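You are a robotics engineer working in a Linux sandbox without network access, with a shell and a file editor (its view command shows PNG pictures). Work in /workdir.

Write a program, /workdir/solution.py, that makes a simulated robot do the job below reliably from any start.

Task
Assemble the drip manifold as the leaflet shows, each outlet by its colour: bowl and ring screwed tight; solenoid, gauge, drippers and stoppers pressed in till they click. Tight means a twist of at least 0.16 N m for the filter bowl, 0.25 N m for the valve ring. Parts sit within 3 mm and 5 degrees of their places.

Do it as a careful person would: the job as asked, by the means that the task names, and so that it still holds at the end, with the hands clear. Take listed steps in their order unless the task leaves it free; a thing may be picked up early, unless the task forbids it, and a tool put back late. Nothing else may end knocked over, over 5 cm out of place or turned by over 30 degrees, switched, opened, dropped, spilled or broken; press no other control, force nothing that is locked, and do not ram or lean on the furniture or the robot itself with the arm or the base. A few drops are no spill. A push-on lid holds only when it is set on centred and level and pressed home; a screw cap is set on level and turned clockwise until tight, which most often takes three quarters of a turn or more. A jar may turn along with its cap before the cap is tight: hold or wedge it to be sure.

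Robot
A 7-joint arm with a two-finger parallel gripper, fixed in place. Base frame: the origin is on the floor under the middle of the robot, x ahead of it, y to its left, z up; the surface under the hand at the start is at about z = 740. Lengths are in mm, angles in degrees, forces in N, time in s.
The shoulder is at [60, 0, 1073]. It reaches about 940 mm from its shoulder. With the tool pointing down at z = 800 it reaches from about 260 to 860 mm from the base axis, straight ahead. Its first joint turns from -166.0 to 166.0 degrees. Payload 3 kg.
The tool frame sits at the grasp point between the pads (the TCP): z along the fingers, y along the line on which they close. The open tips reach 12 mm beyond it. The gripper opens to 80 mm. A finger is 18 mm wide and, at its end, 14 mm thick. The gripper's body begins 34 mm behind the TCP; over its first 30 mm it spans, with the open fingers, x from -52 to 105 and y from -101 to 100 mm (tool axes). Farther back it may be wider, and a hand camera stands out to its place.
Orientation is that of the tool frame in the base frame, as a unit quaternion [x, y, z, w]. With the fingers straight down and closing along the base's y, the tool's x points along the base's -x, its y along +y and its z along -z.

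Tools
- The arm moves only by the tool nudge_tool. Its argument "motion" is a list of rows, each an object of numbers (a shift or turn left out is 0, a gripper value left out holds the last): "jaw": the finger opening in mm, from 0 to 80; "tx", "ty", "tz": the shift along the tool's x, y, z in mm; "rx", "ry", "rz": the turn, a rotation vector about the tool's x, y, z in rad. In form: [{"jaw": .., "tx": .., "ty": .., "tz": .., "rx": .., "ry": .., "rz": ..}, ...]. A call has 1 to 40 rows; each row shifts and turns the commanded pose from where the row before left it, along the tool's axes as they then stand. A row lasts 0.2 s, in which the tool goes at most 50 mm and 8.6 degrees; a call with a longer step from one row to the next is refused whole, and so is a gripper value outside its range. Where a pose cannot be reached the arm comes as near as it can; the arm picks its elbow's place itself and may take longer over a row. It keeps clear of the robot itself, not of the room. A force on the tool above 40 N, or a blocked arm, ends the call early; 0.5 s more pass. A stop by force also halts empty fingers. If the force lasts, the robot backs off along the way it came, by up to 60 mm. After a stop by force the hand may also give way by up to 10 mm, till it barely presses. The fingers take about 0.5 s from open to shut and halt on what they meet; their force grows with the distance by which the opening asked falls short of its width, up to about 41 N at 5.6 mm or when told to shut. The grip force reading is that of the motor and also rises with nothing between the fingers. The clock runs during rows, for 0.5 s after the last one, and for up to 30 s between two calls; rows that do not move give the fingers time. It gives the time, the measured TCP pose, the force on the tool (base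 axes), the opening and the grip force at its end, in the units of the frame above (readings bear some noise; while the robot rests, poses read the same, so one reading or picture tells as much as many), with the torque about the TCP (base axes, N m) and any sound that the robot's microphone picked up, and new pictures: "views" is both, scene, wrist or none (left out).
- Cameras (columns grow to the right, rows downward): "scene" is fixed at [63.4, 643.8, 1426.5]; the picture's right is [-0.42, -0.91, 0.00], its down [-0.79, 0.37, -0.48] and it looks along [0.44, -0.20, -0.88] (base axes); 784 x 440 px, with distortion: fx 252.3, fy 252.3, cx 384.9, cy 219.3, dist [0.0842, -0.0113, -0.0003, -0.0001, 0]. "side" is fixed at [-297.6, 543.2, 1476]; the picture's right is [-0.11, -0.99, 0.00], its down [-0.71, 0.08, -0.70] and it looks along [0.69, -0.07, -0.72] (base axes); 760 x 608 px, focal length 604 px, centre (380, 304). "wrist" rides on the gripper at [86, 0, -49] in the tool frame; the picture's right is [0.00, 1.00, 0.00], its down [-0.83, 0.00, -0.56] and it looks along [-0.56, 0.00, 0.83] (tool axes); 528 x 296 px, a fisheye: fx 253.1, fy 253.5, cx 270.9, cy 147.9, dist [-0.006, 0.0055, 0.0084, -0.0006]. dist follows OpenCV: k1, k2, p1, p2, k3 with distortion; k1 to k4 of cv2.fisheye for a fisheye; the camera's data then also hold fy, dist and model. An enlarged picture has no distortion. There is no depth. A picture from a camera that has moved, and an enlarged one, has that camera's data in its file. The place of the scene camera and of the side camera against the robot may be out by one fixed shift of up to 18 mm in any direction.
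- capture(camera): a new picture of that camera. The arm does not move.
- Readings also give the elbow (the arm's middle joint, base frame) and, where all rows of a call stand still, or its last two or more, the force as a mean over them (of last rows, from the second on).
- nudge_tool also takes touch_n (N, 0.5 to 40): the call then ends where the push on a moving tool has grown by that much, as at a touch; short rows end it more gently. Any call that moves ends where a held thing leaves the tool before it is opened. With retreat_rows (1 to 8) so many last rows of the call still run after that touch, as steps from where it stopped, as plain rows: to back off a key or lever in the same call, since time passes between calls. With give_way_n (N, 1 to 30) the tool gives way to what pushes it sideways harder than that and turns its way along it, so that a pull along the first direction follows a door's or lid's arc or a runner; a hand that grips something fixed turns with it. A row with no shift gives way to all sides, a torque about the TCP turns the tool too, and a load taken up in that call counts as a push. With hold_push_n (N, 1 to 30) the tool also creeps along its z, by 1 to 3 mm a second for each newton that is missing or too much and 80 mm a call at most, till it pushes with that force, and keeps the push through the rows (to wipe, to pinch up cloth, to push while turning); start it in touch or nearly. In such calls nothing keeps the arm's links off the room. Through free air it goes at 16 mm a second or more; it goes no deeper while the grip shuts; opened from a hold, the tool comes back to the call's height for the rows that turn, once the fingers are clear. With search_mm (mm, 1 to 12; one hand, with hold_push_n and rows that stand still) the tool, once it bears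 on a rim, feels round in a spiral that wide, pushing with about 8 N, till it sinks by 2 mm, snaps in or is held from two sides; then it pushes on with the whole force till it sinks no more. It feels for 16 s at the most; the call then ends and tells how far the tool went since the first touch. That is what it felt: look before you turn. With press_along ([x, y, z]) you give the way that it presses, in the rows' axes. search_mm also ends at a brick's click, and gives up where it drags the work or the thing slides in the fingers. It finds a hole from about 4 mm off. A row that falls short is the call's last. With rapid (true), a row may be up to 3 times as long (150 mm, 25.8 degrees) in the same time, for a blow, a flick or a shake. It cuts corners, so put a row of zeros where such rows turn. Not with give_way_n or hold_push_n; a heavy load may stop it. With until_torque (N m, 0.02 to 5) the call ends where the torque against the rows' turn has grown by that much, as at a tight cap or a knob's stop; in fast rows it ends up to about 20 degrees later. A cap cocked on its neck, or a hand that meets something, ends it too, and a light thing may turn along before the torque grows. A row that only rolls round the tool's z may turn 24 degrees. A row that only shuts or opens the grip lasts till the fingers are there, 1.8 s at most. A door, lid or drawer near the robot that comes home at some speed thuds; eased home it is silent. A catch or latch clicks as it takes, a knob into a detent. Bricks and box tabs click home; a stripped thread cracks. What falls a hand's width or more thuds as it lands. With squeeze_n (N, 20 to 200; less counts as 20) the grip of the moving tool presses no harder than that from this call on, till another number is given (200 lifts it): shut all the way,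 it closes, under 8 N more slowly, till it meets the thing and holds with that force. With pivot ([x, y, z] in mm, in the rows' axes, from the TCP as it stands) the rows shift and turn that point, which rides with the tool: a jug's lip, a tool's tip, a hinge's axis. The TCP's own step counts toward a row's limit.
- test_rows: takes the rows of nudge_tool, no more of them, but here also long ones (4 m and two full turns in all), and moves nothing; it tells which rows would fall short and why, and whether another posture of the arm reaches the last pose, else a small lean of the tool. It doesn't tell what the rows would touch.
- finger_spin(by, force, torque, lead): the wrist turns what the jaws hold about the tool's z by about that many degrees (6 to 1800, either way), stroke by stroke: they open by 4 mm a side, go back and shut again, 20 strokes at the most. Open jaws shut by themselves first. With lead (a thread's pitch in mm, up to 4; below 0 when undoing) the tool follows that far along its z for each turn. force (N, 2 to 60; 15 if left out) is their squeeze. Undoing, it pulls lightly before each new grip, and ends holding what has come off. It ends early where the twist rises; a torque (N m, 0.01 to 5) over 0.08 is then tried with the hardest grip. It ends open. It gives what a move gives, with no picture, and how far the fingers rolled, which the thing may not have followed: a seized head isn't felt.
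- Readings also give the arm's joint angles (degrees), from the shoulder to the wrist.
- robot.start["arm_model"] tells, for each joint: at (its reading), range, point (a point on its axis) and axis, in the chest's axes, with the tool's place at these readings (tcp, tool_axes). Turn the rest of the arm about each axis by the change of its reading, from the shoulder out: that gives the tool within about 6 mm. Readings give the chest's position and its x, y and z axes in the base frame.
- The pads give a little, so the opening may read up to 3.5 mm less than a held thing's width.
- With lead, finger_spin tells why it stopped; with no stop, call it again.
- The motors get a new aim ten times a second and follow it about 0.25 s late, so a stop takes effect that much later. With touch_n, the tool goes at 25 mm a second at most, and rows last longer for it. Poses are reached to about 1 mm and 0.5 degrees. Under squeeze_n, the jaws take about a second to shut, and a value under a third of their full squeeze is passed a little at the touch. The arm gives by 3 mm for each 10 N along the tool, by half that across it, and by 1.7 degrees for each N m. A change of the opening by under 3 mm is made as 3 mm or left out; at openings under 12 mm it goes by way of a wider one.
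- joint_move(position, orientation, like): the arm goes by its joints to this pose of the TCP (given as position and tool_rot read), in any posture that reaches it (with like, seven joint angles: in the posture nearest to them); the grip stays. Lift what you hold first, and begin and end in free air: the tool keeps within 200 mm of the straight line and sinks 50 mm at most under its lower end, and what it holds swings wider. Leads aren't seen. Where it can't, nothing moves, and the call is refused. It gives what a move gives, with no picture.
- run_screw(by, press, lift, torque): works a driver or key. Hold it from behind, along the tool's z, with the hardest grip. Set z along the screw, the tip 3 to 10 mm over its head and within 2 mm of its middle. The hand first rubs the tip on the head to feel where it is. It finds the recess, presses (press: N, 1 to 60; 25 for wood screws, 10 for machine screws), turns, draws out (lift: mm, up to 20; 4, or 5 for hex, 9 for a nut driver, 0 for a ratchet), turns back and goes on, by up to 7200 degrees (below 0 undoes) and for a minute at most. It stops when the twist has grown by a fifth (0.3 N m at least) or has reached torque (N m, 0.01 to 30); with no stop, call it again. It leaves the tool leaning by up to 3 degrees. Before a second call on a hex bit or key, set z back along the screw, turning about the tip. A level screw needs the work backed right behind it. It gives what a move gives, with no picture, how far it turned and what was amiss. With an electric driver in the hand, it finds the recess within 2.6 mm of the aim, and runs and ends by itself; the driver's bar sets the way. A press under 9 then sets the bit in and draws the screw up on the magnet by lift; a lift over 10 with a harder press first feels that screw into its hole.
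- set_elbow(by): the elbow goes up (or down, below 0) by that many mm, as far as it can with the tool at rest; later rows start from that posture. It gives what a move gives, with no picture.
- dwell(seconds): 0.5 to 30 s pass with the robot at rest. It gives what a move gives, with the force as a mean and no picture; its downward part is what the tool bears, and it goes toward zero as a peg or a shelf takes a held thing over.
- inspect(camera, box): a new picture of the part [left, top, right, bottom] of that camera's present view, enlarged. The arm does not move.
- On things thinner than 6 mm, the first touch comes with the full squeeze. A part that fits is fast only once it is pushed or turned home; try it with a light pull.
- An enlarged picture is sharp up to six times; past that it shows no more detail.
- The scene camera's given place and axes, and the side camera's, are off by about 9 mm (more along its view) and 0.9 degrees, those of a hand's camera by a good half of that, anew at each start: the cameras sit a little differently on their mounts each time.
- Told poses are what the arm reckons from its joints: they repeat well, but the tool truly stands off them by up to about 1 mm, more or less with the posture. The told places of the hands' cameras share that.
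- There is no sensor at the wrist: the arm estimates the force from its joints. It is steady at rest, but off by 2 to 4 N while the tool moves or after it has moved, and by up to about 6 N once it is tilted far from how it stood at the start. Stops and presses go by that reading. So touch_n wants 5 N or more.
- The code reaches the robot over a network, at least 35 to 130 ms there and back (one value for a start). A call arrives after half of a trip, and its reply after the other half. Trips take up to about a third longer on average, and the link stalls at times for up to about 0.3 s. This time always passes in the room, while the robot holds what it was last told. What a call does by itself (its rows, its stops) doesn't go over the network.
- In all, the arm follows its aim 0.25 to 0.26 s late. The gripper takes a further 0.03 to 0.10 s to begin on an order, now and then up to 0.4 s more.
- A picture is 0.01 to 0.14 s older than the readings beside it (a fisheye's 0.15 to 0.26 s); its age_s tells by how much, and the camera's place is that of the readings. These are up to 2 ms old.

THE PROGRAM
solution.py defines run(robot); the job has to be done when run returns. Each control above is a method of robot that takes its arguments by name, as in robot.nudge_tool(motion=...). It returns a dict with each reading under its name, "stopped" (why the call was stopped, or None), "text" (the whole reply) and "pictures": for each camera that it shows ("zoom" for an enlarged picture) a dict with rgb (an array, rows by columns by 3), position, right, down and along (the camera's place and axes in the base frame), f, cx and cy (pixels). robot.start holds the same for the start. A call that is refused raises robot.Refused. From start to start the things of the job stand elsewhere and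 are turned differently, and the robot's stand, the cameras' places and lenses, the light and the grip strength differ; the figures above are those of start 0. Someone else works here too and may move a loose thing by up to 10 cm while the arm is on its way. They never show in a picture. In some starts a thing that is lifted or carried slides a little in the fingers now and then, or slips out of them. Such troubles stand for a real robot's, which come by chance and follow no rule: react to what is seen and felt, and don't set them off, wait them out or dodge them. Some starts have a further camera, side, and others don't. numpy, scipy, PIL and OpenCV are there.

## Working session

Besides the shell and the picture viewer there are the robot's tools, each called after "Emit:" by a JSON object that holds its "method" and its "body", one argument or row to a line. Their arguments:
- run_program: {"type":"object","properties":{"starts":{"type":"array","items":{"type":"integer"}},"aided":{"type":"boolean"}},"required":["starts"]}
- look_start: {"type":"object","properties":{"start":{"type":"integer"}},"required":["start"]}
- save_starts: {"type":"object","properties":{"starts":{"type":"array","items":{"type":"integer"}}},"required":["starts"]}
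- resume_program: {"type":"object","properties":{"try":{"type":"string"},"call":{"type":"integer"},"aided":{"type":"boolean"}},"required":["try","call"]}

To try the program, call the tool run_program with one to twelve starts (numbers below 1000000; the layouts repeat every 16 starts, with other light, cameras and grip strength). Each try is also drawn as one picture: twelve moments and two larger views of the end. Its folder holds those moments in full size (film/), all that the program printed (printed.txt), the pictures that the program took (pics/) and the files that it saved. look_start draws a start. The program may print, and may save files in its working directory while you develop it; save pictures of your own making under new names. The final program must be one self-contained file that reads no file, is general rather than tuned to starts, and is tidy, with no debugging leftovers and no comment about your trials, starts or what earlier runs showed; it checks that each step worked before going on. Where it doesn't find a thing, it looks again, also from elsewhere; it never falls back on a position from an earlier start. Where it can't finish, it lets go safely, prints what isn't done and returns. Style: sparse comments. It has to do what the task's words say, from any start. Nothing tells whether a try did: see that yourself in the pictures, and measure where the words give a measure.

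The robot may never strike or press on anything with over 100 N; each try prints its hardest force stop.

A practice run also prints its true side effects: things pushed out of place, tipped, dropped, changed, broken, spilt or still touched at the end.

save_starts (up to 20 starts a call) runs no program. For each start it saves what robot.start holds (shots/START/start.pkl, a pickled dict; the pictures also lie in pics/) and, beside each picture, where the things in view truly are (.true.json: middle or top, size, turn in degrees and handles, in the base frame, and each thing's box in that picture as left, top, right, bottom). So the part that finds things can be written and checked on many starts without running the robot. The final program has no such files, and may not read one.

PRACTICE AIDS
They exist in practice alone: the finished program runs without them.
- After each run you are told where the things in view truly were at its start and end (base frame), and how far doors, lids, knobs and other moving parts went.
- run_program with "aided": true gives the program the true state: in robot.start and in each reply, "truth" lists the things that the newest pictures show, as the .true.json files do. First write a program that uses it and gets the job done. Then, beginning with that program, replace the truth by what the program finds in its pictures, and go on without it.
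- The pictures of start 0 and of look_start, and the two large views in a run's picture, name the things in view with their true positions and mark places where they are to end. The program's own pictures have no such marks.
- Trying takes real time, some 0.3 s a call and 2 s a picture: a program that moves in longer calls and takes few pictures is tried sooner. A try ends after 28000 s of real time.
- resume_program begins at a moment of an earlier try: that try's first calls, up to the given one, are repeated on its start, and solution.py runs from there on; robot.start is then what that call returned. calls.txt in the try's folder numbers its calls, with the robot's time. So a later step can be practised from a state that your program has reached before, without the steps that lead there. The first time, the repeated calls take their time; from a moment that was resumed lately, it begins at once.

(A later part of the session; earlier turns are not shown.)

```bash
cd /workdir/dev; cat p8_job.py
```

```text
# ---------------------------------------------------------------- doing the job

class Fitter:
    def __init__(self, robot):
        self.arm, self.bench = Arm(robot), Bench()
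        self.planner = Handler(self.arm, self.bench)
        self.scout = Scout(self.arm, self.bench, self.planner)
        self.grasp = self.imprint = None
        self.seated = self.tight = False
        self.misses = self.clicks = self.turned = 0

    def prepare(self):
        """Gets to know the bench and gives the steps of the job."""
        for spin in (0, 25, -25):
            with suppress(Trouble):
                self.bench.frame = self.scout.find_manifold()
                colours = self.scout.read_leaflet()
                self.scout.calibrate(spin)
                self.scout.survey()
                return FIRST_STEPS + [Step(FITTINGS[colour], port, 55, "press") for colour, port in zip(colours, OUTLETS)]
        raise Hopeless("the manifold or its leaflet can't be made out")

    # -- taking parts

    def fetch(self, step):
        """Takes a part for the step, or lays one out afresh if none can go straight to its place."""
        for _ in range(4):
            parts = sorted((part for part in self.bench.loose if part.kind is step.kind), key=lambda part: -part.score)
            if parts:
                break
            self.scout.survey()
        else:
            raise Hopeless(f"no {step.kind.name} can be found")
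        parts = [part for part in parts if part.score > parts[0].score - 0.2]
        for part in parts:
            grasp = self.planner.direct_grasp(part, step)
            if grasp:
                return self.pick(part, grasp)
        options = [(part, grasp) for part in parts if (grasp := self.planner.any_grasp(part, step))]
        if not options:
            self.bench.loose = [part for part in self.bench.loose if part not in parts]
            self.scout.search(parts[0].middle)
            raise Trouble(f"the {step.kind.name} lies where the hand can't take it")
        self.pick(*min(options, key=lambda option: option[1].pose.cost))
        self.park(step)

    def pick(self, part, grasp):
        arm, bench = self.arm, self.bench
        say(' pick', part.kind.name, bench.frame.local(part.middle), 'tilt %.0f pitch %.0f cost %.1f' % (part.tilt, np.degrees(np.arcsin(grasp.pose.rot[2, 0])), grasp.pose.cost), 't', arm.reply['time'])  # DBG
        arm.jaws(grasp.opening)
        self.planner.travel(grasp.pose.raised(HOVER))
        self.scout.scan(but=part.middle)
        noted = self.scout.study(part.middle)
        seen = noted and noted.facing(part.axis)
        if not (seen and seen.kind is part.kind and length(seen.middle - part.middle) < 8
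                and angle_between(seen.axis, part.axis) < 15):
            if not bench.has(part.kind, part.middle, 130):
                self.scout.search(part.middle)
            raise Trouble(f"the {part.kind.name} isn't where it was")
        spin = turn(np.radians(wrap(bearing(seen.axis) - bearing(part.axis))) * UP * (15 < part.tilt < 165))
        pose = Pose(seen.middle + spin @ (grasp.pose.position - part.middle), spin @ grasp.pose.rot)
        solid = hand(grasp.opening)
        pose.position[2] += max(0, seen.lowest + FLOOR_GAP - solid.lowest(pose.position, pose.rot))
        if solid.gap(pose.position, pose.rot, near(bench.obstacles(noted), pose.position)) < 0.5:
            raise Trouble(f"something is in the way of the {part.kind.name}")
        say('  seen', seen.middle - part.middle, '%.1f' % angle_between(seen.axis, part.axis))  # DBG
        self.grip(seen, replace(grasp, pose=pose))
        bench.loose.remove(noted)
        arm.glide(arm.pose.raised(HOVER), 20)

    def grip(self, part, grasp):
        """Comes down on the part, shuts the fingers on it and notes how it looks in them."""
        arm = self.arm
        self.grasp, self.misses = grasp, 0
        arm.descend(grasp.pose)
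        arm.jaws(0, squeeze_n=grasp.squeeze)
        if not self.holding():
            raise Trouble(f"the fingers didn't close on the {part.kind.name}")
        held = grasp.settled(arm.pose.relative(part))
        arm.held, self.imprint = held, Imprint(self.scout.close_up(arm.pose.carry(held)), arm.pose, held)
        say('  in hand', held.foot, 'w %.1f' % arm.opening, _n[0] - 1)  # DBG

    def holding(self):
        return -4.8 < self.arm.opening - self.grasp.width < 2 + self.grasp.slack

    def let_go(self, room):
        self.arm.jaws(max(self.grasp.width, self.arm.opening) + room)
        self.arm.held = None

    def park(self, step):
        arm = self.arm
        for _ in range(3):
            pose = self.planner.parking(step, self.grasp)
            self.planner.travel(pose.raised(HOVER))
            self.scout.scan()
            if hand(self.grasp.opening, arm.held).gap(pose.position, pose.rot, near(self.bench.obstacles(), pose.position)) > 3:
                break
        else:
            raise Trouble("things keep getting in the way")
        arm.descend(pose.raised(8))
        self.sink(pose, 5)
        part = arm.pose.carry(arm.held)
        self.let_go(13)
        arm.glide(arm.pose.raised(HOVER), 20, rest=1)
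        say('  parked', self.bench.frame.local(part.middle), 'tilt %.0f' % part.tilt)  # DBG
        if arm.rot[2, 0] < -0.3:
            self.scout.look_at(part.middle, (220, 260))
        self.scout.study(part.middle)
        if not self.bench.has(part.kind, part.middle, 60):
            self.scout.search(part.middle)

    # -- putting them in

    def sight_port(self, step):
        """The manifold's frame as the step's port shows it from where the hand is now."""
        bench = self.bench
        own = SOCKET if step.kind is RING else step.port
        ports = [own] + [port for port in (VALVE, GAUGE_PORT, *OUTLETS) if own is not SOCKET and port is not own
                         and bench.is_open(port) and length(port.top - own.top) < (80 if step.kind is BOWL else 60)]
        middle = bench.frame.world(np.mean([port.top for port in ports], 0))
        view = self.scout.port_view(middle, 2 * max(length(bench.frame.world(p.top) - middle) + p.radius for p in ports) + 30)
        frame, score = match_ports(view, bench.frame, ports, 6, 0)
        frame, support = fit_rims(view, frame, ports, [2, 2, 0.3, 0.1])
        say('  port', bench.frame.local(frame.world(own.top)) - own.top, 'score %.2f' % score, support, len(ports), view.number)  # DBG
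        if support < 12:
            self.scout.realign()
            raise Trouble("the port isn't where it was")
        if own is not SOCKET:
            bench.frame = replace(frame, z=bench.frame.z)
        return frame

    def aim(self, step, goal):
        """Hovers over the port, measures it and the held part, and gives the pose at which the part is in."""
        arm, bench = self.arm, self.bench
        height = bench.frame.local(goal.carry(arm.held).foot)[2]
        top = bench.frame.world(SOCKET.top if step.kind is RING else step.port.top)
        for clearance in range(50, 111, 10):
            hover = goal.raised(top[2] - bench.frame.z - height + clearance)
            camera = arm.camera(hover)
            if camera.shows(camera.project(top), 28):
                break
        self.planner.travel(hover)
        arm.held = self.imprint.follow(self.scout.close_up(arm.pose.carry(self.imprint.held)), arm.pose)
        frame = self.sight_port(step)
        rot = attitude(bearing(goal.rot[:, 0]), upright_pitch(arm.held))
        say('  aim yaw %.0f cost %.1f lift %.0f' % (wrap(bearing(rot[:, 0]) - frame.yaw), goal.cost, height - step.seat), np.degrees(arm.joints).round())  # DBG
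        goal = Pose(frame.world(step.port.at(height)) - rot @ arm.held.foot, rot)
        if hand(self.grasp.width + 5).gap(goal.position, goal.rot, near(bench.obstacles(), goal.position)) < -1:
            raise Trouble("the hand doesn't fit as it was meant to")
        return goal

    def sink(self, goal, limit, rest=None):
        """Goes down by small steps till it is at `goal`, pushes with `limit` or a click is heard, then eases off.

        Gives how far above `goal` the hand has stayed.
        """
        arm, clicks = self.arm, self.arm.clicks
        rest = arm.weigh() if rest is None else rest
        give = arm.rot @ (GIVE * (UP @ arm.rot))
        for _ in range(60):
            load, left = arm.force - rest, arm.position[2] - goal.position[2]
            if left < 0.4 or load[2] > limit or length(arm.force) > 33 or arm.clicks > clicks:
                break
            if load[2] < 3 and limit < 15:
                arm.weigh((goal.position - arm.position) * [0.7, 0.7, 0] - min(left, 3) * UP)
            else:
                aside = load * [1, 1, 0]
                arm.weigh(0.1 * unit(aside) * max(0, length(aside) - 4) - (4.5 if load[2] < 17 else 3) * give)
            say('     sink %.1f' % (arm.position[2] - goal.position[2]), (arm.position - goal.position)[:2], arm.force - rest, arm.reply.get('heard', '')) if (arm.force - rest)[2] > 3 or left < 4 else None  # DBG
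        left, push = arm.position[2] - goal.position[2], (arm.force - rest)[2]
        if push > 3:
            arm.weigh((push - 1) * give)
        return left

    def enter(self, step, goal):
        """Brings the held part down into its port, feeling for the way if it bears on a rim; gives the force at rest."""
        arm, short = self.arm, {"drop": 4.0, "press": 6.0, "screw": 10.5}[step.way]
        top = max([step.port.top[2]] + [part.at(part.kind.height)[2] for part in self.bench.fitted
                                        if length((part.foot - step.port.top)[:2]) < 1])
        arm.descend(goal.raised(top + 5 - self.bench.frame.local(goal.carry(arm.held).foot)[2]))
        rest = arm.weigh()
        left = self.sink(goal, 8, rest)
        if left > short:
            say('  SEARCH %.1f' % left)  # DBG
            arm.nudge([row()] * 2, hold_push_n=9, search_mm=5, press_along=(-UP @ arm.rot).tolist())
            left = arm.position[2] - goal.position[2]
            say('   found', arm.position - goal.position, (arm.position - goal.position) @ Frame(0, 0, bearing(arm.rot[:, 0])).axes)  # DBG
            arm.weigh(1.5 * UP)
        if left > short or not self.holding():
            self.misses += 1
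            raise Trouble(f"the {step.kind.name} doesn't go in")
        return rest

    def free_sweep(self, centre):
        """How far the hand can turn back, and then on, round a port without meeting anything."""
        arm, obstacles = self.arm, near(self.bench.obstacles(), centre)
        solid, yaw = hand(self.grasp.width + 7), bearing(arm.rot[:, 0])
        spare = np.degrees([arm.joints[6] - arm.kinematics.low[6], arm.kinematics.high[6] - arm.joints[6]]) - 12
        angles = np.arange(-int(spare[0]), spare[1], 5)
        free = [solid.gap(centre - 2 * UP, attitude(yaw - angle), obstacles) > 1 for angle in angles]
        runs = [[angle for angle, _ in run] for clear, run in itertools.groupby(zip(angles, free), key=lambda a: a[1]) if clear]
        if not runs:
            raise Trouble("there is no room to turn the hand")
        run = min(runs, key=lambda run: max(run[0], -run[-1], 0))
        return run[0], min(run[-1] - 10, run[0] + 250)

    def twist(self, centre, degrees, pace, **options):
        """Turns the held part clockwise round its port, following the thread; tells whether the twist stopped it."""
        arm = self.arm
        count, yaw = int(np.ceil(degrees / pace)), bearing(arm.rot[:, 0])
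        stroke = row(-UP @ arm.rot * LEAD * degrees / count / 360, -UP @ arm.rot * np.radians(degrees / count))
        stopped = arm.nudge([stroke] * count, pivot=((centre - arm.position) * [1, 1, 0] @ arm.rot).tolist(), **options)
        self.turned += (yaw - bearing(arm.rot[:, 0]) + 20) % 360 - 20
        if stopped and "torque" not in stopped:
            raise Trouble(f"the turning was stopped: {stopped}")
        return bool(stopped)

    def is_tight(self, step, centre):
        """Turns on by small steps till the twist is well beyond what the step asks, if it gets there."""
        twists = []
        for _ in range(6):
            self.twist(centre, 2.5, 2.5)
            twists.append(self.arm.reply["moment"][2])
            if len(twists) > 1 and np.mean(twists[-2:]) > step.twist + 0.29:
                say('   twists', twists)  # DBG
                return True
        say('   twists?', twists)  # DBG
        return np.mean(twists) > step.twist + 0.15

    def regrip(self, pose):
        """Opens the fingers, turns the hand back to `pose` and shuts them again."""
        arm = self.arm
        back = (bearing(pose.rot[:, 0]) - bearing(arm.rot[:, 0]) + 40) % 360 - 40
        count = int(abs(back) / 22) + 1
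        arm.jaws(self.grasp.width + 7)
        arm.nudge([row(spin=UP @ arm.rot * np.radians(back) / count)] * count)
        arm.glide(pose)
        arm.jaws(0)
        if not self.holding():
            raise Trouble("the part has left its thread")

    def screw(self, step, centre):
        """Turns the held part, stroke by stroke, till it is tight; the strokes are short at the thread's end."""
        arm = self.arm
        first, last = self.free_sweep(centre)
        start, at = attitude(bearing(arm.rot[:, 0]) - first), 0.0
        say('  screw from %.1f' % (arm.position[2] - centre[2]), first, last)  # DBG
        for _ in range(60):
            stroke = min(last - at, max(THREAD + 30 - self.turned, 45))
            if stroke > 10:
                stopped = self.twist(centre, stroke, 7.5, until_torque=0.5)
                say('   turned %.0f left %.1f' % (self.turned, arm.position[2] - centre[2]), stopped, arm.force, arm.reply['moment'][2], arm.opening)  # DBG
                if (stopped or self.turned > THREAD) and self.is_tight(step, centre):
                    if self.turned < THREAD / 2:
                        raise Hopeless(f"the {step.kind.name} jams on its thread")
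                    return
                if self.turned > 2 * THREAD:
                    break
            self.regrip(Pose(np.array([*centre[:2], arm.position[2]]), start))
            at = first
        raise Hopeless(f"the {step.kind.name} doesn't get tight")

    def insert(self, step):
        """Carries the held part to its port and puts it in."""
        arm = self.arm
        usable = (working_pitches(self.grasp.pose.carry(arm.held), step) and abs(arm.held.axis[1]) < 0.5
                  and self.misses < 2 and not self.grasp.slack)
        options = usable and self.planner.placings(step, arm.held, self.bench.obstacles())
        if not options:
            return self.park(step)
        goal = self.aim(step, options[0])
        self.clicks, self.turned = arm.clicks, 0
        rest = self.enter(step, goal)
        self.seated = True
        if step.way == "screw":
            arm.weigh(-1.5 * UP)
            self.screw(step, goal.carry(arm.held).foot * [1, 1, 0] + goal.position[2] * UP)
            self.tight = True
        elif step.way == "press" and arm.clicks == self.clicks:
            self.sink(goal.raised(-4), 29, rest)
        self.withdraw()

    def withdraw(self):
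        arm = self.arm
        self.let_go(5)
        arm.glide(arm.pose.raised(20), 10)
        arm.glide(arm.pose.raised(70 if arm.rot[2, 0] < -0.4 else 40), rest=1)

    # -- checking and mending

    def tamp(self, step):
        """Presses a part home from above with the fingertips."""
        arm, bench = self.arm, self.bench
        shoulder = max(height for radius, height in step.kind.profile if radius > 4.5)
        tips = bench.frame.world(step.port.at(step.seat + shoulder))
        arm.jaws(7)
        poses = [Pose(tips + 12 * UP, attitude(yaw)) for yaw in range(0, 360, 15)]
        for pose in self.planner.workable(poses, hand(7), bench.obstacles(), 2, HOVER)[:1]:
            self.planner.travel(pose.raised(HOVER))
            arm.descend(pose.raised(12))
            rest = arm.weigh()
            self.sink(pose.raised(-3), 8, rest)
            say('  TAMP', self.sink(pose.raised(-3), 31, rest))  # DBG
            arm.glide(pose.raised(HOVER), 20, rest=1)

    def retake(self, step, part):
        """Takes hold again of a part that is at its port but not home, to screw it on or to lay it out afresh."""
        arm, obstacles = self.arm, self.bench.obstacles()
        grasps = (grasp for pitch in working_pitches(part, step) for grasp in self.planner.working_grasps(part, pitch, obstacles))
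        grasp = next(grasps, None)
        if grasp is None:
            raise Hopeless(f"the {step.kind.name} sits badly and can't be taken again")
        say('  RETAKE', step.kind.name)  # DBG
        arm.jaws(grasp.opening)
        self.planner.travel(grasp.pose.raised(HOVER))
        self.grip(part, grasp)
        if step.way == "screw":
            self.screw(step, arm.position - max(0, part.foot[2] - self.bench.placed(step.home).foot[2]) * UP)
            self.tight = True
            self.withdraw()
        else:
            self.seated, self.misses = False, 2
            arm.glide(arm.pose.raised(HOVER), 10)

    def at_port(self, step):
        """The step's part as the camera sees it at its port, or None if it isn't seen there from several sides."""
        for side in (None, 50, -50):
            if side is not None:
                self.scout.realign()
            home = self.bench.placed(step.home)
            if side is None or self.scout.look_at(home.middle, (200, 240), (10, 0, 20), [self.scout.front + side]):
                view = self.scout.close_up(home)
                seen = fit_part(view, home, np.eye(3), [0.7, 0.7, 3, 2, 2, 0.1], home.foot, 3.0)
                say('  home?', seen.foot - home.foot, 'tilt %.1f score %.2f agree %.2f' % (seen.tilt, seen.score, Patch(view, step.kind, seen.middle).agreement(seen)), view.number)  # DBG
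                if min(seen.score, Patch(view, step.kind, seen.middle).agreement(seen)) > 0.3:
                    return seen
        return None

    def confirm(self, step):
        """Tells whether the part that has been put in is home and fast; if not, it is seen to."""
        if self.arm.clicks > self.clicks if step.way == "press" else self.tight:
            return True
        seen, home = self.at_port(step), self.bench.placed(step.home)
        if seen is None:
            self.seated = False
            self.scout.search(home.foot)
        elif step.way == "press" and self.misses < 2:
            self.misses += 1
            self.tamp(step)
        elif step.way == "drop" and seen.foot[2] - home.foot[2] < 4.5 and seen.tilt < 12:
            return True
        else:
            self.retake(step, seen)
        return False

    def recover(self):
        """Gets the hand clear, and looks for a part that has left it."""
        arm = self.arm
        self.planner.shunned.append(self.planner.goal)
        arm.nudge([row()] * 3)
        lost = arm.held is not None and not self.holding()
        place = arm.position
        if arm.held is None or lost or self.seated:
            arm.held = None
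            arm.jaws(max(arm.opening, self.grasp.width if self.grasp else 0) + 6)
        if arm.position[2] < TABLE + 170:
            arm.line(arm.pose.raised(HOVER), 20, rest=1)
        if lost and not self.seated:
            say('  LOST at', self.bench.frame.local(place))  # DBG
            self.scout.search(place)

    def do(self, step):
        say('==', step.kind.name, 't', self.arm.reply['time'])  # DBG
        self.seated = self.tight = False
        self.planner.shunned = []
        for _ in range(24):
            try:
                if self.seated:
                    if self.confirm(step):
                        break
                elif self.arm.held is None:
                    self.fetch(step)
                else:
                    self.insert(step)
            except Trouble as trouble:
                say('  TROUBLE', trouble, 't', self.arm.reply['time'])  # DBG
                with suppress(Trouble):
                    self.recover()
        else:
            raise Hopeless(f"the {step.kind.name} couldn't be fitted")
        self.bench.fitted.append(step.home)
        if step.way == "screw":
            with suppress(Trouble):
                self.scout.realign()

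    def retire(self, step):
        """Lets go safely of what the hand still holds and takes the hand up, clear of everything."""
        arm = self.arm
        with suppress(Trouble):
            if arm.held and self.seated:
                self.withdraw()
            elif arm.held:
                self.park(step)
        with suppress(Trouble):
            arm.line(arm.pose.raised(max(0, TABLE + 260 - arm.position[2])))


def run(robot):
    fitter, steps = Fitter(robot), list(FIRST_STEPS)
    try:
        steps = fitter.prepare()
        while steps:
            fitter.do(steps[0])
            steps.pop(0)
    except Hopeless as reason:
        print(f"Stopped, as {reason}. Not fitted: {', '.join(step.kind.name for step in steps)}.")
    fitter.retire(steps[0] if steps else None)
```

```bash
cd /workdir/dev; grep -v "learn \[" ../runs/019_start66/log.txt | cut -c1-160 | head -120
```

```text
manifold (Frame(x=np.float64(531.6624213526591), y=np.float64(383.75146232463925), yaw=315, z=740.0), 0.8334570527076721)
leaflet [ -4.  220.7   1. ] 0.8646286725997925 ['green', 'red', 'blue', 'black', 'red', 'blue', 'black', 'green']
calibrated Frame(x=np.float64(538.165841581772), y=np.float64(381.6878496059534), yaw=np.float64(315.0856002892333), z=np.float64(739.7539311572747)) [-3.6  1.8
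    WRONG? black stopper 90 [('black outlet stopper', 0)] 20
survey 16 t 51.6
== filter screen t 51.6
 pick filter screen [-413.1   34.4   35. ] tilt 0 pitch 0 cost 0.1 t 51.6
  seen [ 0.3 -0.1  0. ] 0.1
  in hand [-0.2  0.  61.9] w 23.5 45
  TROUBLE TEST DROP t 69.3
  LOST at [-412.2   34.2  147. ]
 pick filter screen [-414.3   61.8   12. ] tilt 89 pitch 33 cost 6.5 t 81.4
  seen [0.4 0.  0.1] 1.2
  in hand [28.6  0.  23.4] w 21.9 52
     sink 0.1 [ 0.1 -0.1] [ 2.2 -1.6 -0.2] 
  parked [ -40.6 -133.3   37.1] tilt 9
    WRONG? filter screen 1 [('filter screen', 180)] 54
 pick filter screen [ -36.  -138.3   35. ] tilt 1 pitch 0 cost 0.3 t 119.6
    WRONG? filter screen 0 [('filter screen', 180)] 59
  seen [0.2 0.8 0. ] 1.6
  in hand [ 0.1  0.  62.2] w 23.6 60
  track [-0.1  0.   0. ] score 0.69/0.69 n381 61
  port [-0.   0.7  0. ] score 0.82 26 1 62
  aim yaw -90 cost 0.4 lift 0 [ 61.  25.   1. 106.  -1.  49.  18.]
     sink 0.1 [0.2 0.9] [1.3 1.9 1. ] 
  home? [ 0.  -0.1  0.7] tilt 0.7 score 0.47 agree 0.53 63
== filter bowl t 160.8
 pick filter bowl [-359.6  -37.    23.6] tilt 0 pitch 0 cost 0.3 t 160.8
  seen [ 0.1 -0.1 -0. ] 0.2
  in hand [ 0.2 -0.  32.9] w 43.2 69
  TROUBLE TEST DROP t 180.7
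  LOST at [-358.4  -36.6  118.1]
 pick filter bowl [-452.5   -6.2   23.5] tilt 180 pitch 53 cost 24.4 t 191.8
  seen [ 1.  -0.1  0. ] 0.3
  in hand [ 24.5  -0.  -14.9] w 43.4 78
     sink 0.4 [-0.2 -0. ] [0.7 1.4 1.3] 
  parked [-451.6   -5.4   24.3] tilt 180
 pick filter bowl [-450.9   -5.2   23.5] tilt 180 pitch 53 cost 24.4 t 220.8
  seen [ 0.1 -0.   0. ] 0.0
  in hand [ 24.3   0.  -14.8] w 43.4 89
     sink 0.2 [-0.  -0.1] [ 0.4 -1.6 -1.1] 
  parked [-450.6   -5.    23.9] tilt 180
 pick filter bowl [-450.7   -5.6   23.5] tilt 180 pitch 53 cost 24.4 t 248.9
  seen [ 0.2 -0.   0.1] 0.0
  in hand [ 23.8   0.  -15.2] w 43.4 100
     sink 0.5 [-0.2 -0. ] [-0.8 -0.8  0.9] 
     sink -0.1 [-0.2 -0.1] [-0.9 -1.4  1.6] 
  parked [-450.9   -6.    23.5] tilt 180
 pick filter bowl [-450.6   -5.8   23.5] tilt 180 pitch 53 cost 24.4 t 278.5
  seen [0.2 0.  0. ] 0.0
  in hand [ 24.3  -0.  -15.1] w 43.4 111
     sink -0.3 [ 0.1 -0.2] [0.5 0.8 0.2] 
  parked [-450.4   -5.8   23.6] tilt 180
 pick filter bowl [-450.5   -5.9   23.5] tilt 180 pitch 53 cost 24.4 t 307.6
  seen [-0.1 -0.1  0. ] 0.0
  in hand [ 24.6   0.  -14.9] w 43.4 122
     sink -0.0 [ 0.5 -0.2] [-0.2  0.8  1.2] 
  parked [-449.9   -5.6   24. ] tilt 180
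 pick filter bowl [-449.6   -5.4   23.5] tilt 180 pitch 53 cost 24.4 t 337.1
  seen [-0.3 -0.1 -0. ] 0.0
  in hand [ 24.1   0.  -14.8] w 43.4 133
     sink -0.1 [ 0.3 -0.4] [ 1.3 -0.5 -0.1] 
  parked [-449.1   -5.6   23.5] tilt 180
 pick filter bowl [-448.9   -5.8   23.4] tilt 180 pitch 53 cost 24.4 t 365.9
  seen [-0.2 -0.   0.1] 0.0
  in hand [ 24.3  -0.  -14.9] w 43.4 144
     sink -0.2 [0.1 0.1] [ 1.  -1.5 -0.1] 
  parked [-449.    -5.7   23.6] tilt 180
 pick filter bowl [-448.9   -6.2   23.5] tilt 180 pitch 53 cost 24.4 t 394.1
  seen [ 0.1 -0.   0. ] 0.0
  in hand [ 23.9   0.  -15.1] w 43.4 155
     sink -0.1 [0.1 0.1] [0.6 0.2 1.7] 
  parked [-448.9   -6.1   23.5] tilt 179
 pick filter bowl [-448.6   -6.3   23.5] tilt 180 pitch 53 cost 24.4 t 422.7
  seen [-0.1  0.2  0. ] 0.0
  in hand [ 24.2   0.  -14.8] w 43.4 166
     sink -0.0 [ 0.6 -0.4] [2.8 1.1 1.1] 
  parked [-448.    -6.    23.6] tilt 180
 pick filter bowl [-448.    -6.3   23.5] tilt 180 pitch 53 cost 24.4 t 451.2
  seen [ 0.  -0.2  0. ] 0.0
  in hand [ 24.1   0.  -14.7] w 43.4 177
     sink 0.3 [ 0.2 -0.1] [-0.7 -0.1 -0.2] 
  parked [-447.6   -6.2   23.8] tilt 180
 pick filter bowl [-447.4   -7.    23.5] tilt 180 pitch 53 cost 24.4 t 479.6
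  seen [ 0.  -0.1  0. ] 0.0
  in hand [ 24.4   0.  -14.7] w 43.4 188
     sink 0.3 [0.1 0.5] [ 0.3 -1.4  0.3] 
  parked [-447.5   -6.4   24.1] tilt 180
 pick filter bowl [-447.7   -6.5   23.5] tilt 180 pitch 53 cost 24.4 t 506.4
  seen [ 0.2 -0.2  0. ] 0.0
  in hand [ 23.8   0.  -15.1] w 43.4 199
     sink 0.3 [-0.3  0.3] [ 1.3  1.1 -1.4] 
  parked [-448.    -6.6   23.8] tilt 180
 pick filter bowl [-447.3   -6.1   23.5] tilt 180 pitch 53 cost 24.4 t 533.8
  seen [ 0.1  0.3 -0. ] 0.0
  in hand [ 24.   -0.  -15.2] w 43.4 210
     sink 0.2 [ 0.2 -0.1] [-1.2 -0.8  2.1] 
  parked [-447.3   -5.9   23.9] tilt 180
 pick filter bowl [-446.4   -6.1   23.5] tilt 180 pitch 53 cost 24.4 t 561.8
  seen [ 0.   0.3 -0. ] 0.0
  in hand [ 23.8   0.  -15.6] w 43.4 221
     sink 0.6 [-0.2  0. ] [ 0.2 -0.2  1.2] 
     sink -0.3 [-0.4 -0.1] [0.1 0.1 2.4] 
  parked [-447.1   -6.6   23.5] tilt 180
 pick filter bowl [-446.7   -6.7   23.5] tilt 180 pitch 53 cost 24.4 t 589.9
  seen [0.4 0.1 0. ] 0.0
  in hand [ 24.    0.  -14.9] w 43.4 232
     sink -0.2 [-0.1 -0.2] [-0.9 -0.9 -0.7] 
  parked [-446.4   -6.6   23.4] tilt 180
 pick filter bowl [-447.    -6.8   23.5] tilt 180 pitch 53 cost 24.4 t 617.8
  seen [ 0.4 -0.5  0. ] 0.0
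  in hand [ 24.4  -0.  -15.5] w 43.4 243
     sink 0.2 [ 0.2 -0.3] [0.3 0.2 0.5] 
  parked [-446.1   -7.1   24.4] tilt 180
 pick filter bowl [-445.    -5.9   23.5] tilt 180 pitch 53 cost 24.4 t 647.0
  seen [ 0.   0.1 -0. ] 0.0
  in hand [ 23.4   0.  -14.1] w 43.4 254
     sink 1.1 [-0.2 -0.1] [2.1 1.3 1.5] 
     sink 1.0 [-0.2 -0. ] [ 2.1 -0.1  5.3] 
  parked [-445.    -5.8   23.6] tilt 180
```

```bash
cd /workdir/dev; cat p6_plan.py p6b_grasp.py
```

```text
# ---------------------------------------------------------------- the bench and where the hand fits

def stub(radius, height, foot, axis=UP):
    return Part(Kind("", [(radius, 0), (radius, height)], ()), np.array(foot, float), np.array(axis, float)).skin


MANIFOLD_SKIN = np.vstack([
    grid((-310, 90), (-55, 55), 15, 8), grid((-80, 80), (-36, 36), 55, 5), stub(15, 245, (-325, 0, 35), (1, 0, 0)),
    stub(22, 40, FILTER.at(22)), stub(17, 8, FILTER.at(62)), stub(30.5, 30, VALVE.at(27)), stub(25, 11, VALVE.at(57)),
    stub(10, 15, GAUGE_PORT.at(47)), *[stub(8.5, 10, outlet.at(56)) for outlet in OUTLETS]])


MANIFOLD_HULLS = [grid((-82, 82), (-38, 38), z, 200) for z in (15, 67)], [
    grid((-327, -80), (-17, 17), z, 300) for z in (15, 64)], [
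    circle(12) * 33 + VALVE.at(z) for z in (15, 70)], [circle(12) * 25 + FILTER.at(z) for z in (15, 72)]


class Bench:
    """What is known of the things on the bench."""

    def __init__(self):
        self.frame = self.leaflet = None
        self.racks = np.zeros((0, 3))
        self.loose = []
        self.fitted = []
        self.trodden = []
        self.blemishes = []

    def placed(self, part):
        """From the manifold's frame to the base frame."""
        return part.moved(self.frame.world(np.zeros(3)), self.frame.axes)

    def obstacles(self, without=None):
        parts = [part for part in self.loose if part is not without] + [self.placed(part) for part in self.fitted]
        stand = np.vstack([sheet(grid((-215, 215), (-5, 302), 0, 14)), grid((-215, 215), (0, 195), 6, 20),
                           grid((-800, 800), (0, 400), 0, 30)[:, [0, 2, 1]] + [0, 230, 0]])
        return np.vstack([self.frame.world(MANIFOLD_SKIN), self.leaflet.world(stand), self.racks]
                         + [part.skin for part in parts])

    def is_open(self, port):
        return all(length((part.foot - port.top)[:2]) > 1 for part in self.fitted)

    def note_racks(self, view):
        tops = spot_racks(view)
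        if len(self.racks) and len(tops):
            tops = tops[cKDTree(self.racks).query(tops)[0] > 7]
        self.racks = np.vstack([self.racks, tops])

    def floor_plan(self):
        """Places that lie between things that were seen on the bench, and so are on it too."""
        known = np.vstack([self.frame.world(MANIFOLD_SKIN[::20]), self.racks, *self.trodden])[:, :2]
        places = self.frame.world(grid((-900, 700), (-400, 400), 0, 30))
        sides = ConvexHull(known).equations
        return places[(places[:, :2] @ sides[:, :2].T + sides[:, 2] < -20).all(1)]

    def mask(self, view):
        """Hides the manifold and the leaflet in the view, but not the known parts in front of the leaflet."""
        paper = np.zeros_like(view.hidden)
        for u, v in itertools.product(range(-220, 200, 110), range(-6, 300, 104)):
            tile = grid((u, u + 110), (v, v + 104), 0, 60)
            for corners in (self.leaflet.world(sheet(tile)), self.leaflet.world(tile * [1, 0.66, 0])):
                if ((corners - view.eye) @ view.axes[:, 2]).min() > 0:
                    fill(paper, view.project(corners), 1)
        for part in self.loose:
            if part.score > 0.65:
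                fill(paper, view.project(part.rings(part.kind.profile + [2, 0], 12)), 0)
        view.hidden |= paper
        for hull in MANIFOLD_HULLS:
            fill(view.hidden, view.project(self.frame.world(np.vstack(hull))), 1)
        for part in self.fitted:
            view.cover(self.placed(part), 2)
        return view

    def in_range(self, point):
        return length(self.frame.local(point) - [-120, 0, 0]) < 700

    def floor(self, point):
        """The height of what lies under a point: the bench, the manifold's board or a rack."""
        x, y, _ = self.frame.local(point)
        if -310 < x < 90 and abs(y) < 55:
            return self.frame.z + 15
        return self.frame.z + 18 * (np.sum(np.linalg.norm((self.racks - point)[:, :2], axis=1) < 9) > 2)

    def doubts(self, view):
        """Places at which the view differs from what is known, or shows it much better."""
        matter = ((view.colours["matter"] > 0.45) & (view.hidden == 0)).astype(np.uint8)
        places = []
        for part in self.loose:
            sight = view.sight(part.middle)
            if sight > 0.2 and view.shows(view.project(part.middle)):
                patch = Patch(view, part.kind, part.middle)
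                if patch.visible(part) > 0.85 and (patch.agreement(part) < 0.35 or sight > 2 * part.sight):
                    places.append(part.middle)
            fill(matter, view.project(part.rings(part.kind.profile + [3, 0], 12)), 0)
        matter = cv2.morphologyEx(matter, cv2.MORPH_CLOSE, np.ones((3, 3), np.uint8))
        count, labels = cv2.connectedComponents(cv2.morphologyEx(matter, cv2.MORPH_OPEN, np.ones((3, 3), np.uint8)))
        for label in range(1, count):
            blob = (labels == label).astype(np.uint8)
            place = view.on_level(np.argwhere(blob).mean(0)[::-1] + 0.5, TABLE + 12)[0]
            around = (cv2.dilate(blob, np.ones((13, 13))) > cv2.dilate(blob, np.ones((7, 7)))) & (view.hidden == 0)
            if (view.sight(place) > 0.2 and self.in_range(place) and 130 < blob.sum() / view.scale(place) ** 2 < 5000
                    and view.colours["wood"][around].sum() > 0.4 * around.sum()
                    and all(length((place - other)[:2]) > 10 for other in self.blemishes)):
                places.append(place)
        return places

    def learn(self, view, place):
        """Notes the parts that an enlarged view shows round that place, and returns the nearest."""
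        found = []
        for kind in KINDS:
            for pixel in spots(view, kind):
                if length(pixel - view.project(place)) < 36 * view.scale(place):
                    found += recognise(view, pixel, kind, self.floor(view.on_level(pixel, TABLE + 15)[0]))
        found = [part for part in sorted(found, key=lambda part: -part.score)[:8] if part.score > 0.35]
        found += [part for part in self.loose if length(part.middle - place) < 5]
        found = sorted((measured(view, part) for part in found), key=lambda part: -part.score)
        say('    learn', self.frame.local(place)[:2].round(), [(p.kind.name, round(p.tilt), round(float(p.score), 2)) for p in found[:3]], view.number)  # DBG
        parts, explained = [], np.zeros(view.hidden.shape, bool)
        for part in found:
            body = paint(view, part, explained.shape)[0] > 0
            if part.score > 0.5 + 0.12 * bool(parts) and (body & explained).sum() < 0.25 * min(body.sum(), explained.sum() + 1):
                parts.append(part)
                explained |= body
        taken = [(place, 12)] + [(part.middle, part.kind.radius + 4) for part in parts]
        self.loose = [part for part in self.loose if all(length((part.middle - at)[:2]) > reach for at, reach in taken)]
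        self.loose += parts
        self.trodden += [part.middle for part in parts if part.score > 0.65]
        if not parts and view.shows(view.project(place + 30 * circle(12))).all():
            self.blemishes.append(place)
        return min(parts, key=lambda part: length(part.middle - place), default=None)

    def has(self, kind, place, reach):
        return any(part.kind is kind and length(part.middle - place) < reach for part in self.loose)


def hand(opening, held=None):
    load = [] if held is None else [held.rings(held.kind.profile, 10).reshape(-1, 3)]
    return Solid(HAND_BODY + fingers(opening) + load)


def near(points, position, reach=340):
    return points[np.linalg.norm(points - position, axis=1) < reach]


class Planner:
    def __init__(self, arm, bench):
        self.arm, self.bench, self.kinematics = arm, bench, arm.kinematics
        self.goal, self.shunned = arm.pose, []

    def bad_name(self, pose):
        """How often things have gone wrong with the hand at much the same pose."""
        return sum(length((pose.position - other.position)[:2]) < 25 and np.trace(pose.rot.T @ other.rot) > 2.85
                   for other in self.shunned)

    def workable(self, poses, solid, points, margin, rise=0.0):
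        """Those of the poses that the arm reaches with the hand clear, also `rise` higher; easiest first."""
        clear = []
        for pose in poses:
            if solid.lowest(pose.position, pose.rot) > self.bench.frame.z + min(margin, 0.7):
                around = near(points, pose.position)
                gap = solid.gap(pose.position, pose.rot, around)
                if gap > margin and all(solid.gap(pose.position + h * UP, pose.rot, around) > margin
                                        for h in np.arange(15, min(rise, 50), 15)):
                    cost = pose.cost + 3 * np.exp((margin - gap) / 4) + 3 * self.bad_name(pose)
                    clear.append(Pose(pose.position, pose.rot, cost))
        if not clear:
            return []
        positions, rots = np.array([p.position for p in clear]), np.array([p.rot for p in clear])
        joints, strain = self.kinematics.postures(positions, rots)
        higher, reached = self.kinematics.solve(positions + rise * UP, rots, joints, 12)
        for pose, q, cost in zip(clear, higher, np.where(reached, strain, np.inf)):
            pose.joints, pose.cost = q, pose.cost + cost + 0.1 * np.abs(q - self.arm.joints).max()
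        return sorted((pose for pose in clear if np.isfinite(pose.cost)), key=lambda pose: pose.cost)

    def outlooks(self, point, distances, pitches=(30, 15, 0, -15), yaws=range(0, 360, 30)):
        """Poses from which the hand camera looks at `point`, steeply and from near if it can."""
        gaze = self.arm.eye_axes[:, 2]
        poses = [Pose(point - rot @ (self.arm.eye + distance * gaze), rot, 0.6 * i + 0.5 * k)
                 for i, pitch in enumerate(pitches) for rot in (attitude(yaw, pitch) for yaw in yaws)
                 for k, distance in enumerate(distances)]
        return self.workable(poses, hand(80, self.arm.held), self.bench.obstacles(), 25)

    def lifted(self, pose, height):
        joints, reached = self.kinematics.solve((pose.position + height * UP)[None], pose.rot[None], pose.joints[None], 16)
        return Pose(pose.position + height * UP, pose.rot, joints=joints[0]) if reached[0] else None

    def legs(self, start, end, solid, points):
        """The stops of a move by the joints, or None where that would come too near to something."""
        share = np.linspace(0, 1, int(np.abs(end.joints - start.joints).max() / 0.06) + 6)[:, None]
        joints = start.joints + share * (end.joints - start.joints)
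        positions, rots = self.kinematics.forward(joints)[:2]
        gaps = [min(solid.gap(p, r, near(points, p)), solid.lowest(p, r) - TABLE) for p, r in zip(positions, rots)]
        if min(gaps) < min(25, gaps[0] - 3, gaps[-1] - 3):
            return None
        astray = np.linalg.norm(positions - start.position - share * (end.position - start.position), axis=1).max()
        if astray < 120 and positions[:, 2].min() > min(start.position[2], end.position[2]) - 30:
            return [end]
        return [Pose(positions[i], rots[i], joints=joints[i]) for i in (len(share) // 3, 2 * len(share) // 3)] + [end]

    def swing(self, stop, splits=3):
        """Moves by the joints; a move that is refused is made in halves, and at last in a straight line."""
        try:
            self.arm.swing(stop)
        except Refusal:
            say('    refused', splits, np.degrees(self.arm.joints).round(), np.degrees(stop.joints).round())  # DBG
            if not splits:
                return self.arm.glide(stop)
            joints = (self.arm.joints + stop.joints) / 2
            positions, rots = self.kinematics.forward(joints[None])[:2]
            self.swing(Pose(positions[0], rots[0], joints=joints), splits - 1)
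            self.swing(stop, splits - 1)

    def travel(self, goal):
        """Takes the hand to `goal`, no higher over the things on the way than it has to."""
        self.goal = goal
        solid = hand(self.arm.opening, self.arm.held)
        points = self.bench.obstacles()[::2]
        heights = (0, 35, 70, 120, 180, 260)
        starts = {h: self.lifted(self.arm.pose, h) for h in heights}
        ends = {h: self.lifted(goal, h) for h in heights}
        for up, down in sorted(itertools.product(heights, heights), key=lambda h: sum(h) + 0.5 * max(h)):
            stops = starts[up] and ends[down] and self.legs(starts[up], ends[down], solid, points)
            if stops:
                if up:
                    self.arm.glide(starts[up])
                for stop in stops:
                    self.swing(stop)
                if down:
                    self.arm.glide(goal, rest=1)
                else:
                    self.arm.nudge([row()])
                return
        raise Trouble("no clear way was found")


PITCHES = (0, 10, -10, 20, -20, 28, -28, 33, 37, 42, 47, 53)


@dataclass
class Grasp:
    pose: Pose
    height: float
    width: float
    squeeze: float
    slack: float = 0.0

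    @property
    def opening(self):
        return min(80, self.width + self.slack + 13)

    def settled(self, part):
        """The part, given in the tool frame, as the closing pads centre it and bring it into line."""
        if abs(part.axis[1]) > 0.7:
            return part.moved(-part.middle * [0, 1, 0])
        axis = unit(part.axis * [1, 0, 1])
        return Part(part.kind, part.at(self.height) * [1, 0, 1] - self.height * axis, axis)


def upright_pitch(held):
    """The tool's pitch at which the held part stands upright."""
    return float(np.degrees(np.arctan2(held.axis[0], -held.axis[2])))


def working_pitches(part, step):
    """The pitches at which the part may be taken for that step, the best first; none if it has to be righted."""
    if part.tilt > {"screw": 4, "drop": 15, "press": 180}[step.way]:
        return []
    return [0] if step.way == "screw" else [pitch for pitch in (0, -12, 15, 30, 45, 40) if part.tilt - pitch < 52]


class Handler(Planner):
    """Chooses how to take parts, and how to put them in or down."""

    def grasps(self, part, rots, hold, obstacles, shift=np.zeros(3)):
        solid, point = hand(Grasp(None, *hold).opening), part.at(hold[0]) + shift
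        poses = []
        for rot, cost in rots:
            position = point - 3.2 * rot[:, 2]
            position[2] += max(0, part.lowest + FLOOR_GAP - solid.lowest(position, rot))
            poses.append(Pose(position, rot, cost))
        poses = [pose for pose in poses if pose.position[2] - point[2] < 10]
        return [Grasp(pose, *hold) for pose in self.workable(poses, solid, obstacles, 2, HOVER)]

    def working_grasps(self, part, pitch, obstacles):
        yaws = range(0, 360, 15) if part.tilt < 15 else [bearing(-part.axis)]
        return self.grasps(part, [(attitude(yaw, pitch), 0) for yaw in yaws], HOLDS[part.kind], obstacles)

    def direct_grasp(self, part, step):
        """A grasp in which the part can go straight to its place, if there is one."""
        obstacles = self.bench.obstacles(part)
        for pitch in working_pitches(part, step):
            for grasp in self.working_grasps(part, pitch, obstacles)[:1]:
                if grasp.pose.cost < 12 and self.placings(step, grasp.pose.relative(part), obstacles):
                    return grasp
        return None

    def any_grasp(self, part, step):
        """A grasp in which the part can be laid out afresh; a lying one swivels into line with the pads."""
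        obstacles, along, found = self.bench.obstacles(part), bearing(part.axis), []
        hold = HOLDS[part.kind] if part.tilt < 15 else FALLEN_HOLDS.get(part.kind, HOLDS[part.kind])
        righting = not working_pitches(part, step)

        def consider(cost, hold, yaws, rolls=(0,), shift=np.zeros(3)):
            if all(grasp.pose.cost > cost for grasp in found):
                rots = []
                for yaw, pitch, roll in itertools.product(yaws, PITCHES, rolls):
                    rot = attitude(yaw, pitch, roll)
                    askew = righting * max(0, angle_between(-rot[:, 2], part.axis) - 45)
                    rots.append((rot, cost + abs(pitch) / 15 + abs(roll) / 3 + askew / 4))
                found.extend(self.grasps(part, rots, hold, obstacles, shift))

        def both_ways(yaw, skew):
            return {yaw + side * skew + back for side in (1, -1) for back in (0, 180)}

        if abs(part.axis[2]) > 0.96:
            consider(0, hold, range(0, 360, 15))
        else:
            for skew in range(0, 55, 9):
                slack = 0.6 * part.kind.height * max(0, np.sin(np.radians(skew - 9)))
                consider(skew / 6, (*hold, slack), both_ways(along, skew), (0, 9, -9))
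        if abs(part.tilt - 90) < 5 and part.kind.height < 60:
            for skew, side in ((0, 0), (7, 0), (0, 5.5), (0, -5.5), (13, 0), (19, 0)):
                consider(4 + 10 * righting + skew / 4 + abs(side) / 2, (part.kind.height / 2, part.kind.height, hold[2]),
                         both_ways(along + 90, skew), shift=side * heading(along + 90))
        return min(found, key=lambda grasp: grasp.pose.cost, default=None)

    def placings(self, step, held, obstacles):
        """Tool poses at which the held part is home; a part that drops in may be let go a little higher."""
        solid, frame = hand(HOLDS[step.kind][1] + 5), self.bench.frame
        rots = [attitude(yaw, upright_pitch(held)) for yaw in frame.yaw + np.arange(0, 360, 10)]
        for height in (0, 4, 8) if step.way == "drop" else (0,):
            foot = frame.world(step.port.at(step.seat + height))
            poses = self.workable([Pose(foot - rot @ held.foot, rot) for rot in rots], solid, obstacles, 0.7, 110)
            if poses and step.way == "screw":
                centred = (self.kinematics.low[6] + self.kinematics.high[6]) / 2
                return sorted(poses, key=lambda pose: pose.cost + abs(pose.joints[6] - centred))
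            if poses:
                return poses
        return []

    def righted(self):
        """The tool's attitude at which the held part is as upright as it can be put down."""
        held, solid = self.arm.held, hand(self.arm.opening + 13)
        upright = upright_pitch(held)
        rots = [attitude(0, pitch) for pitch in sorted([np.clip(upright, -55, 60), *range(-54, 61, 3)],
                                                       key=lambda pitch: abs(wrap(pitch - upright)))]
        return next((rot for rot in rots if solid.lowest(-held.turned(rot).lowest * UP, rot) > 0.5), self.arm.rot)

    def way_back(self, grasp):
        """The pose at which the held part is back where it was taken."""
        for pose in self.workable([grasp.pose], hand(self.arm.opening), self.bench.obstacles(), 0, HOVER):
            return pose
        raise Trouble("there is no room to put a part down")

    def parking(self, step, grasp):
        """A pose at which to put the held part down so that it can be taken again for its step."""
        arm, obstacles, held = self.arm, self.bench.obstacles(), self.arm.held
        righting = not working_pitches(grasp.pose.carry(held), step) and abs(held.axis[1]) < 0.5
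        rot = self.righted() if righting else grasp.pose.rot
        tipped = held.turned(rot)
        out = (self.bench.floor_plan() - self.kinematics.shoulder) * [1, 1, 0]
        spots = out + self.kinematics.shoulder * [1, 1, 0]
        room = cKDTree(obstacles[:, :2]).query(spots[:, :2])[0] - np.hypot(held.kind.radius, held.kind.height / 2)
        costs = (np.linalg.norm((spots - arm.position)[:, :2], axis=1) / 200 + ((np.linalg.norm(out, axis=1) - 500) / 150) ** 2
                 + 2 * np.exp((20 + 50 * righting - room) / 25))
        solid = hand(arm.opening + 13)
        for index in [i for i in np.argsort(costs) if room[i] > 15][:120]:
            options = []
            for swing in (0, 30, -30, 60, -60) if abs(tipped.axis[2]) < 0.96 else range(0, 360, 45):
                spin = turn(np.radians(bearing(out[index]) + swing - bearing(-tipped.axis)) * UP)
                laid = tipped.turned(spin)
                position = spots[index] - laid.middle * [1, 1, 0] + (self.bench.frame.z + 0.6 - laid.lowest) * UP
                laid = laid.moved(position)
                cost = 0
                for pitch in [] if righting else working_pitches(laid, step)[:1]:
                    cost = min((again.pose.cost for again in self.working_grasps(laid, pitch, obstacles)), default=np.inf)
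                if cost < 4:
                    options.append(Pose(position, spin @ rot, cost))
            options = self.workable(options, solid, obstacles, 6, HOVER)
            if options:
                return options[0]
        return self.way_back(grasp)
```

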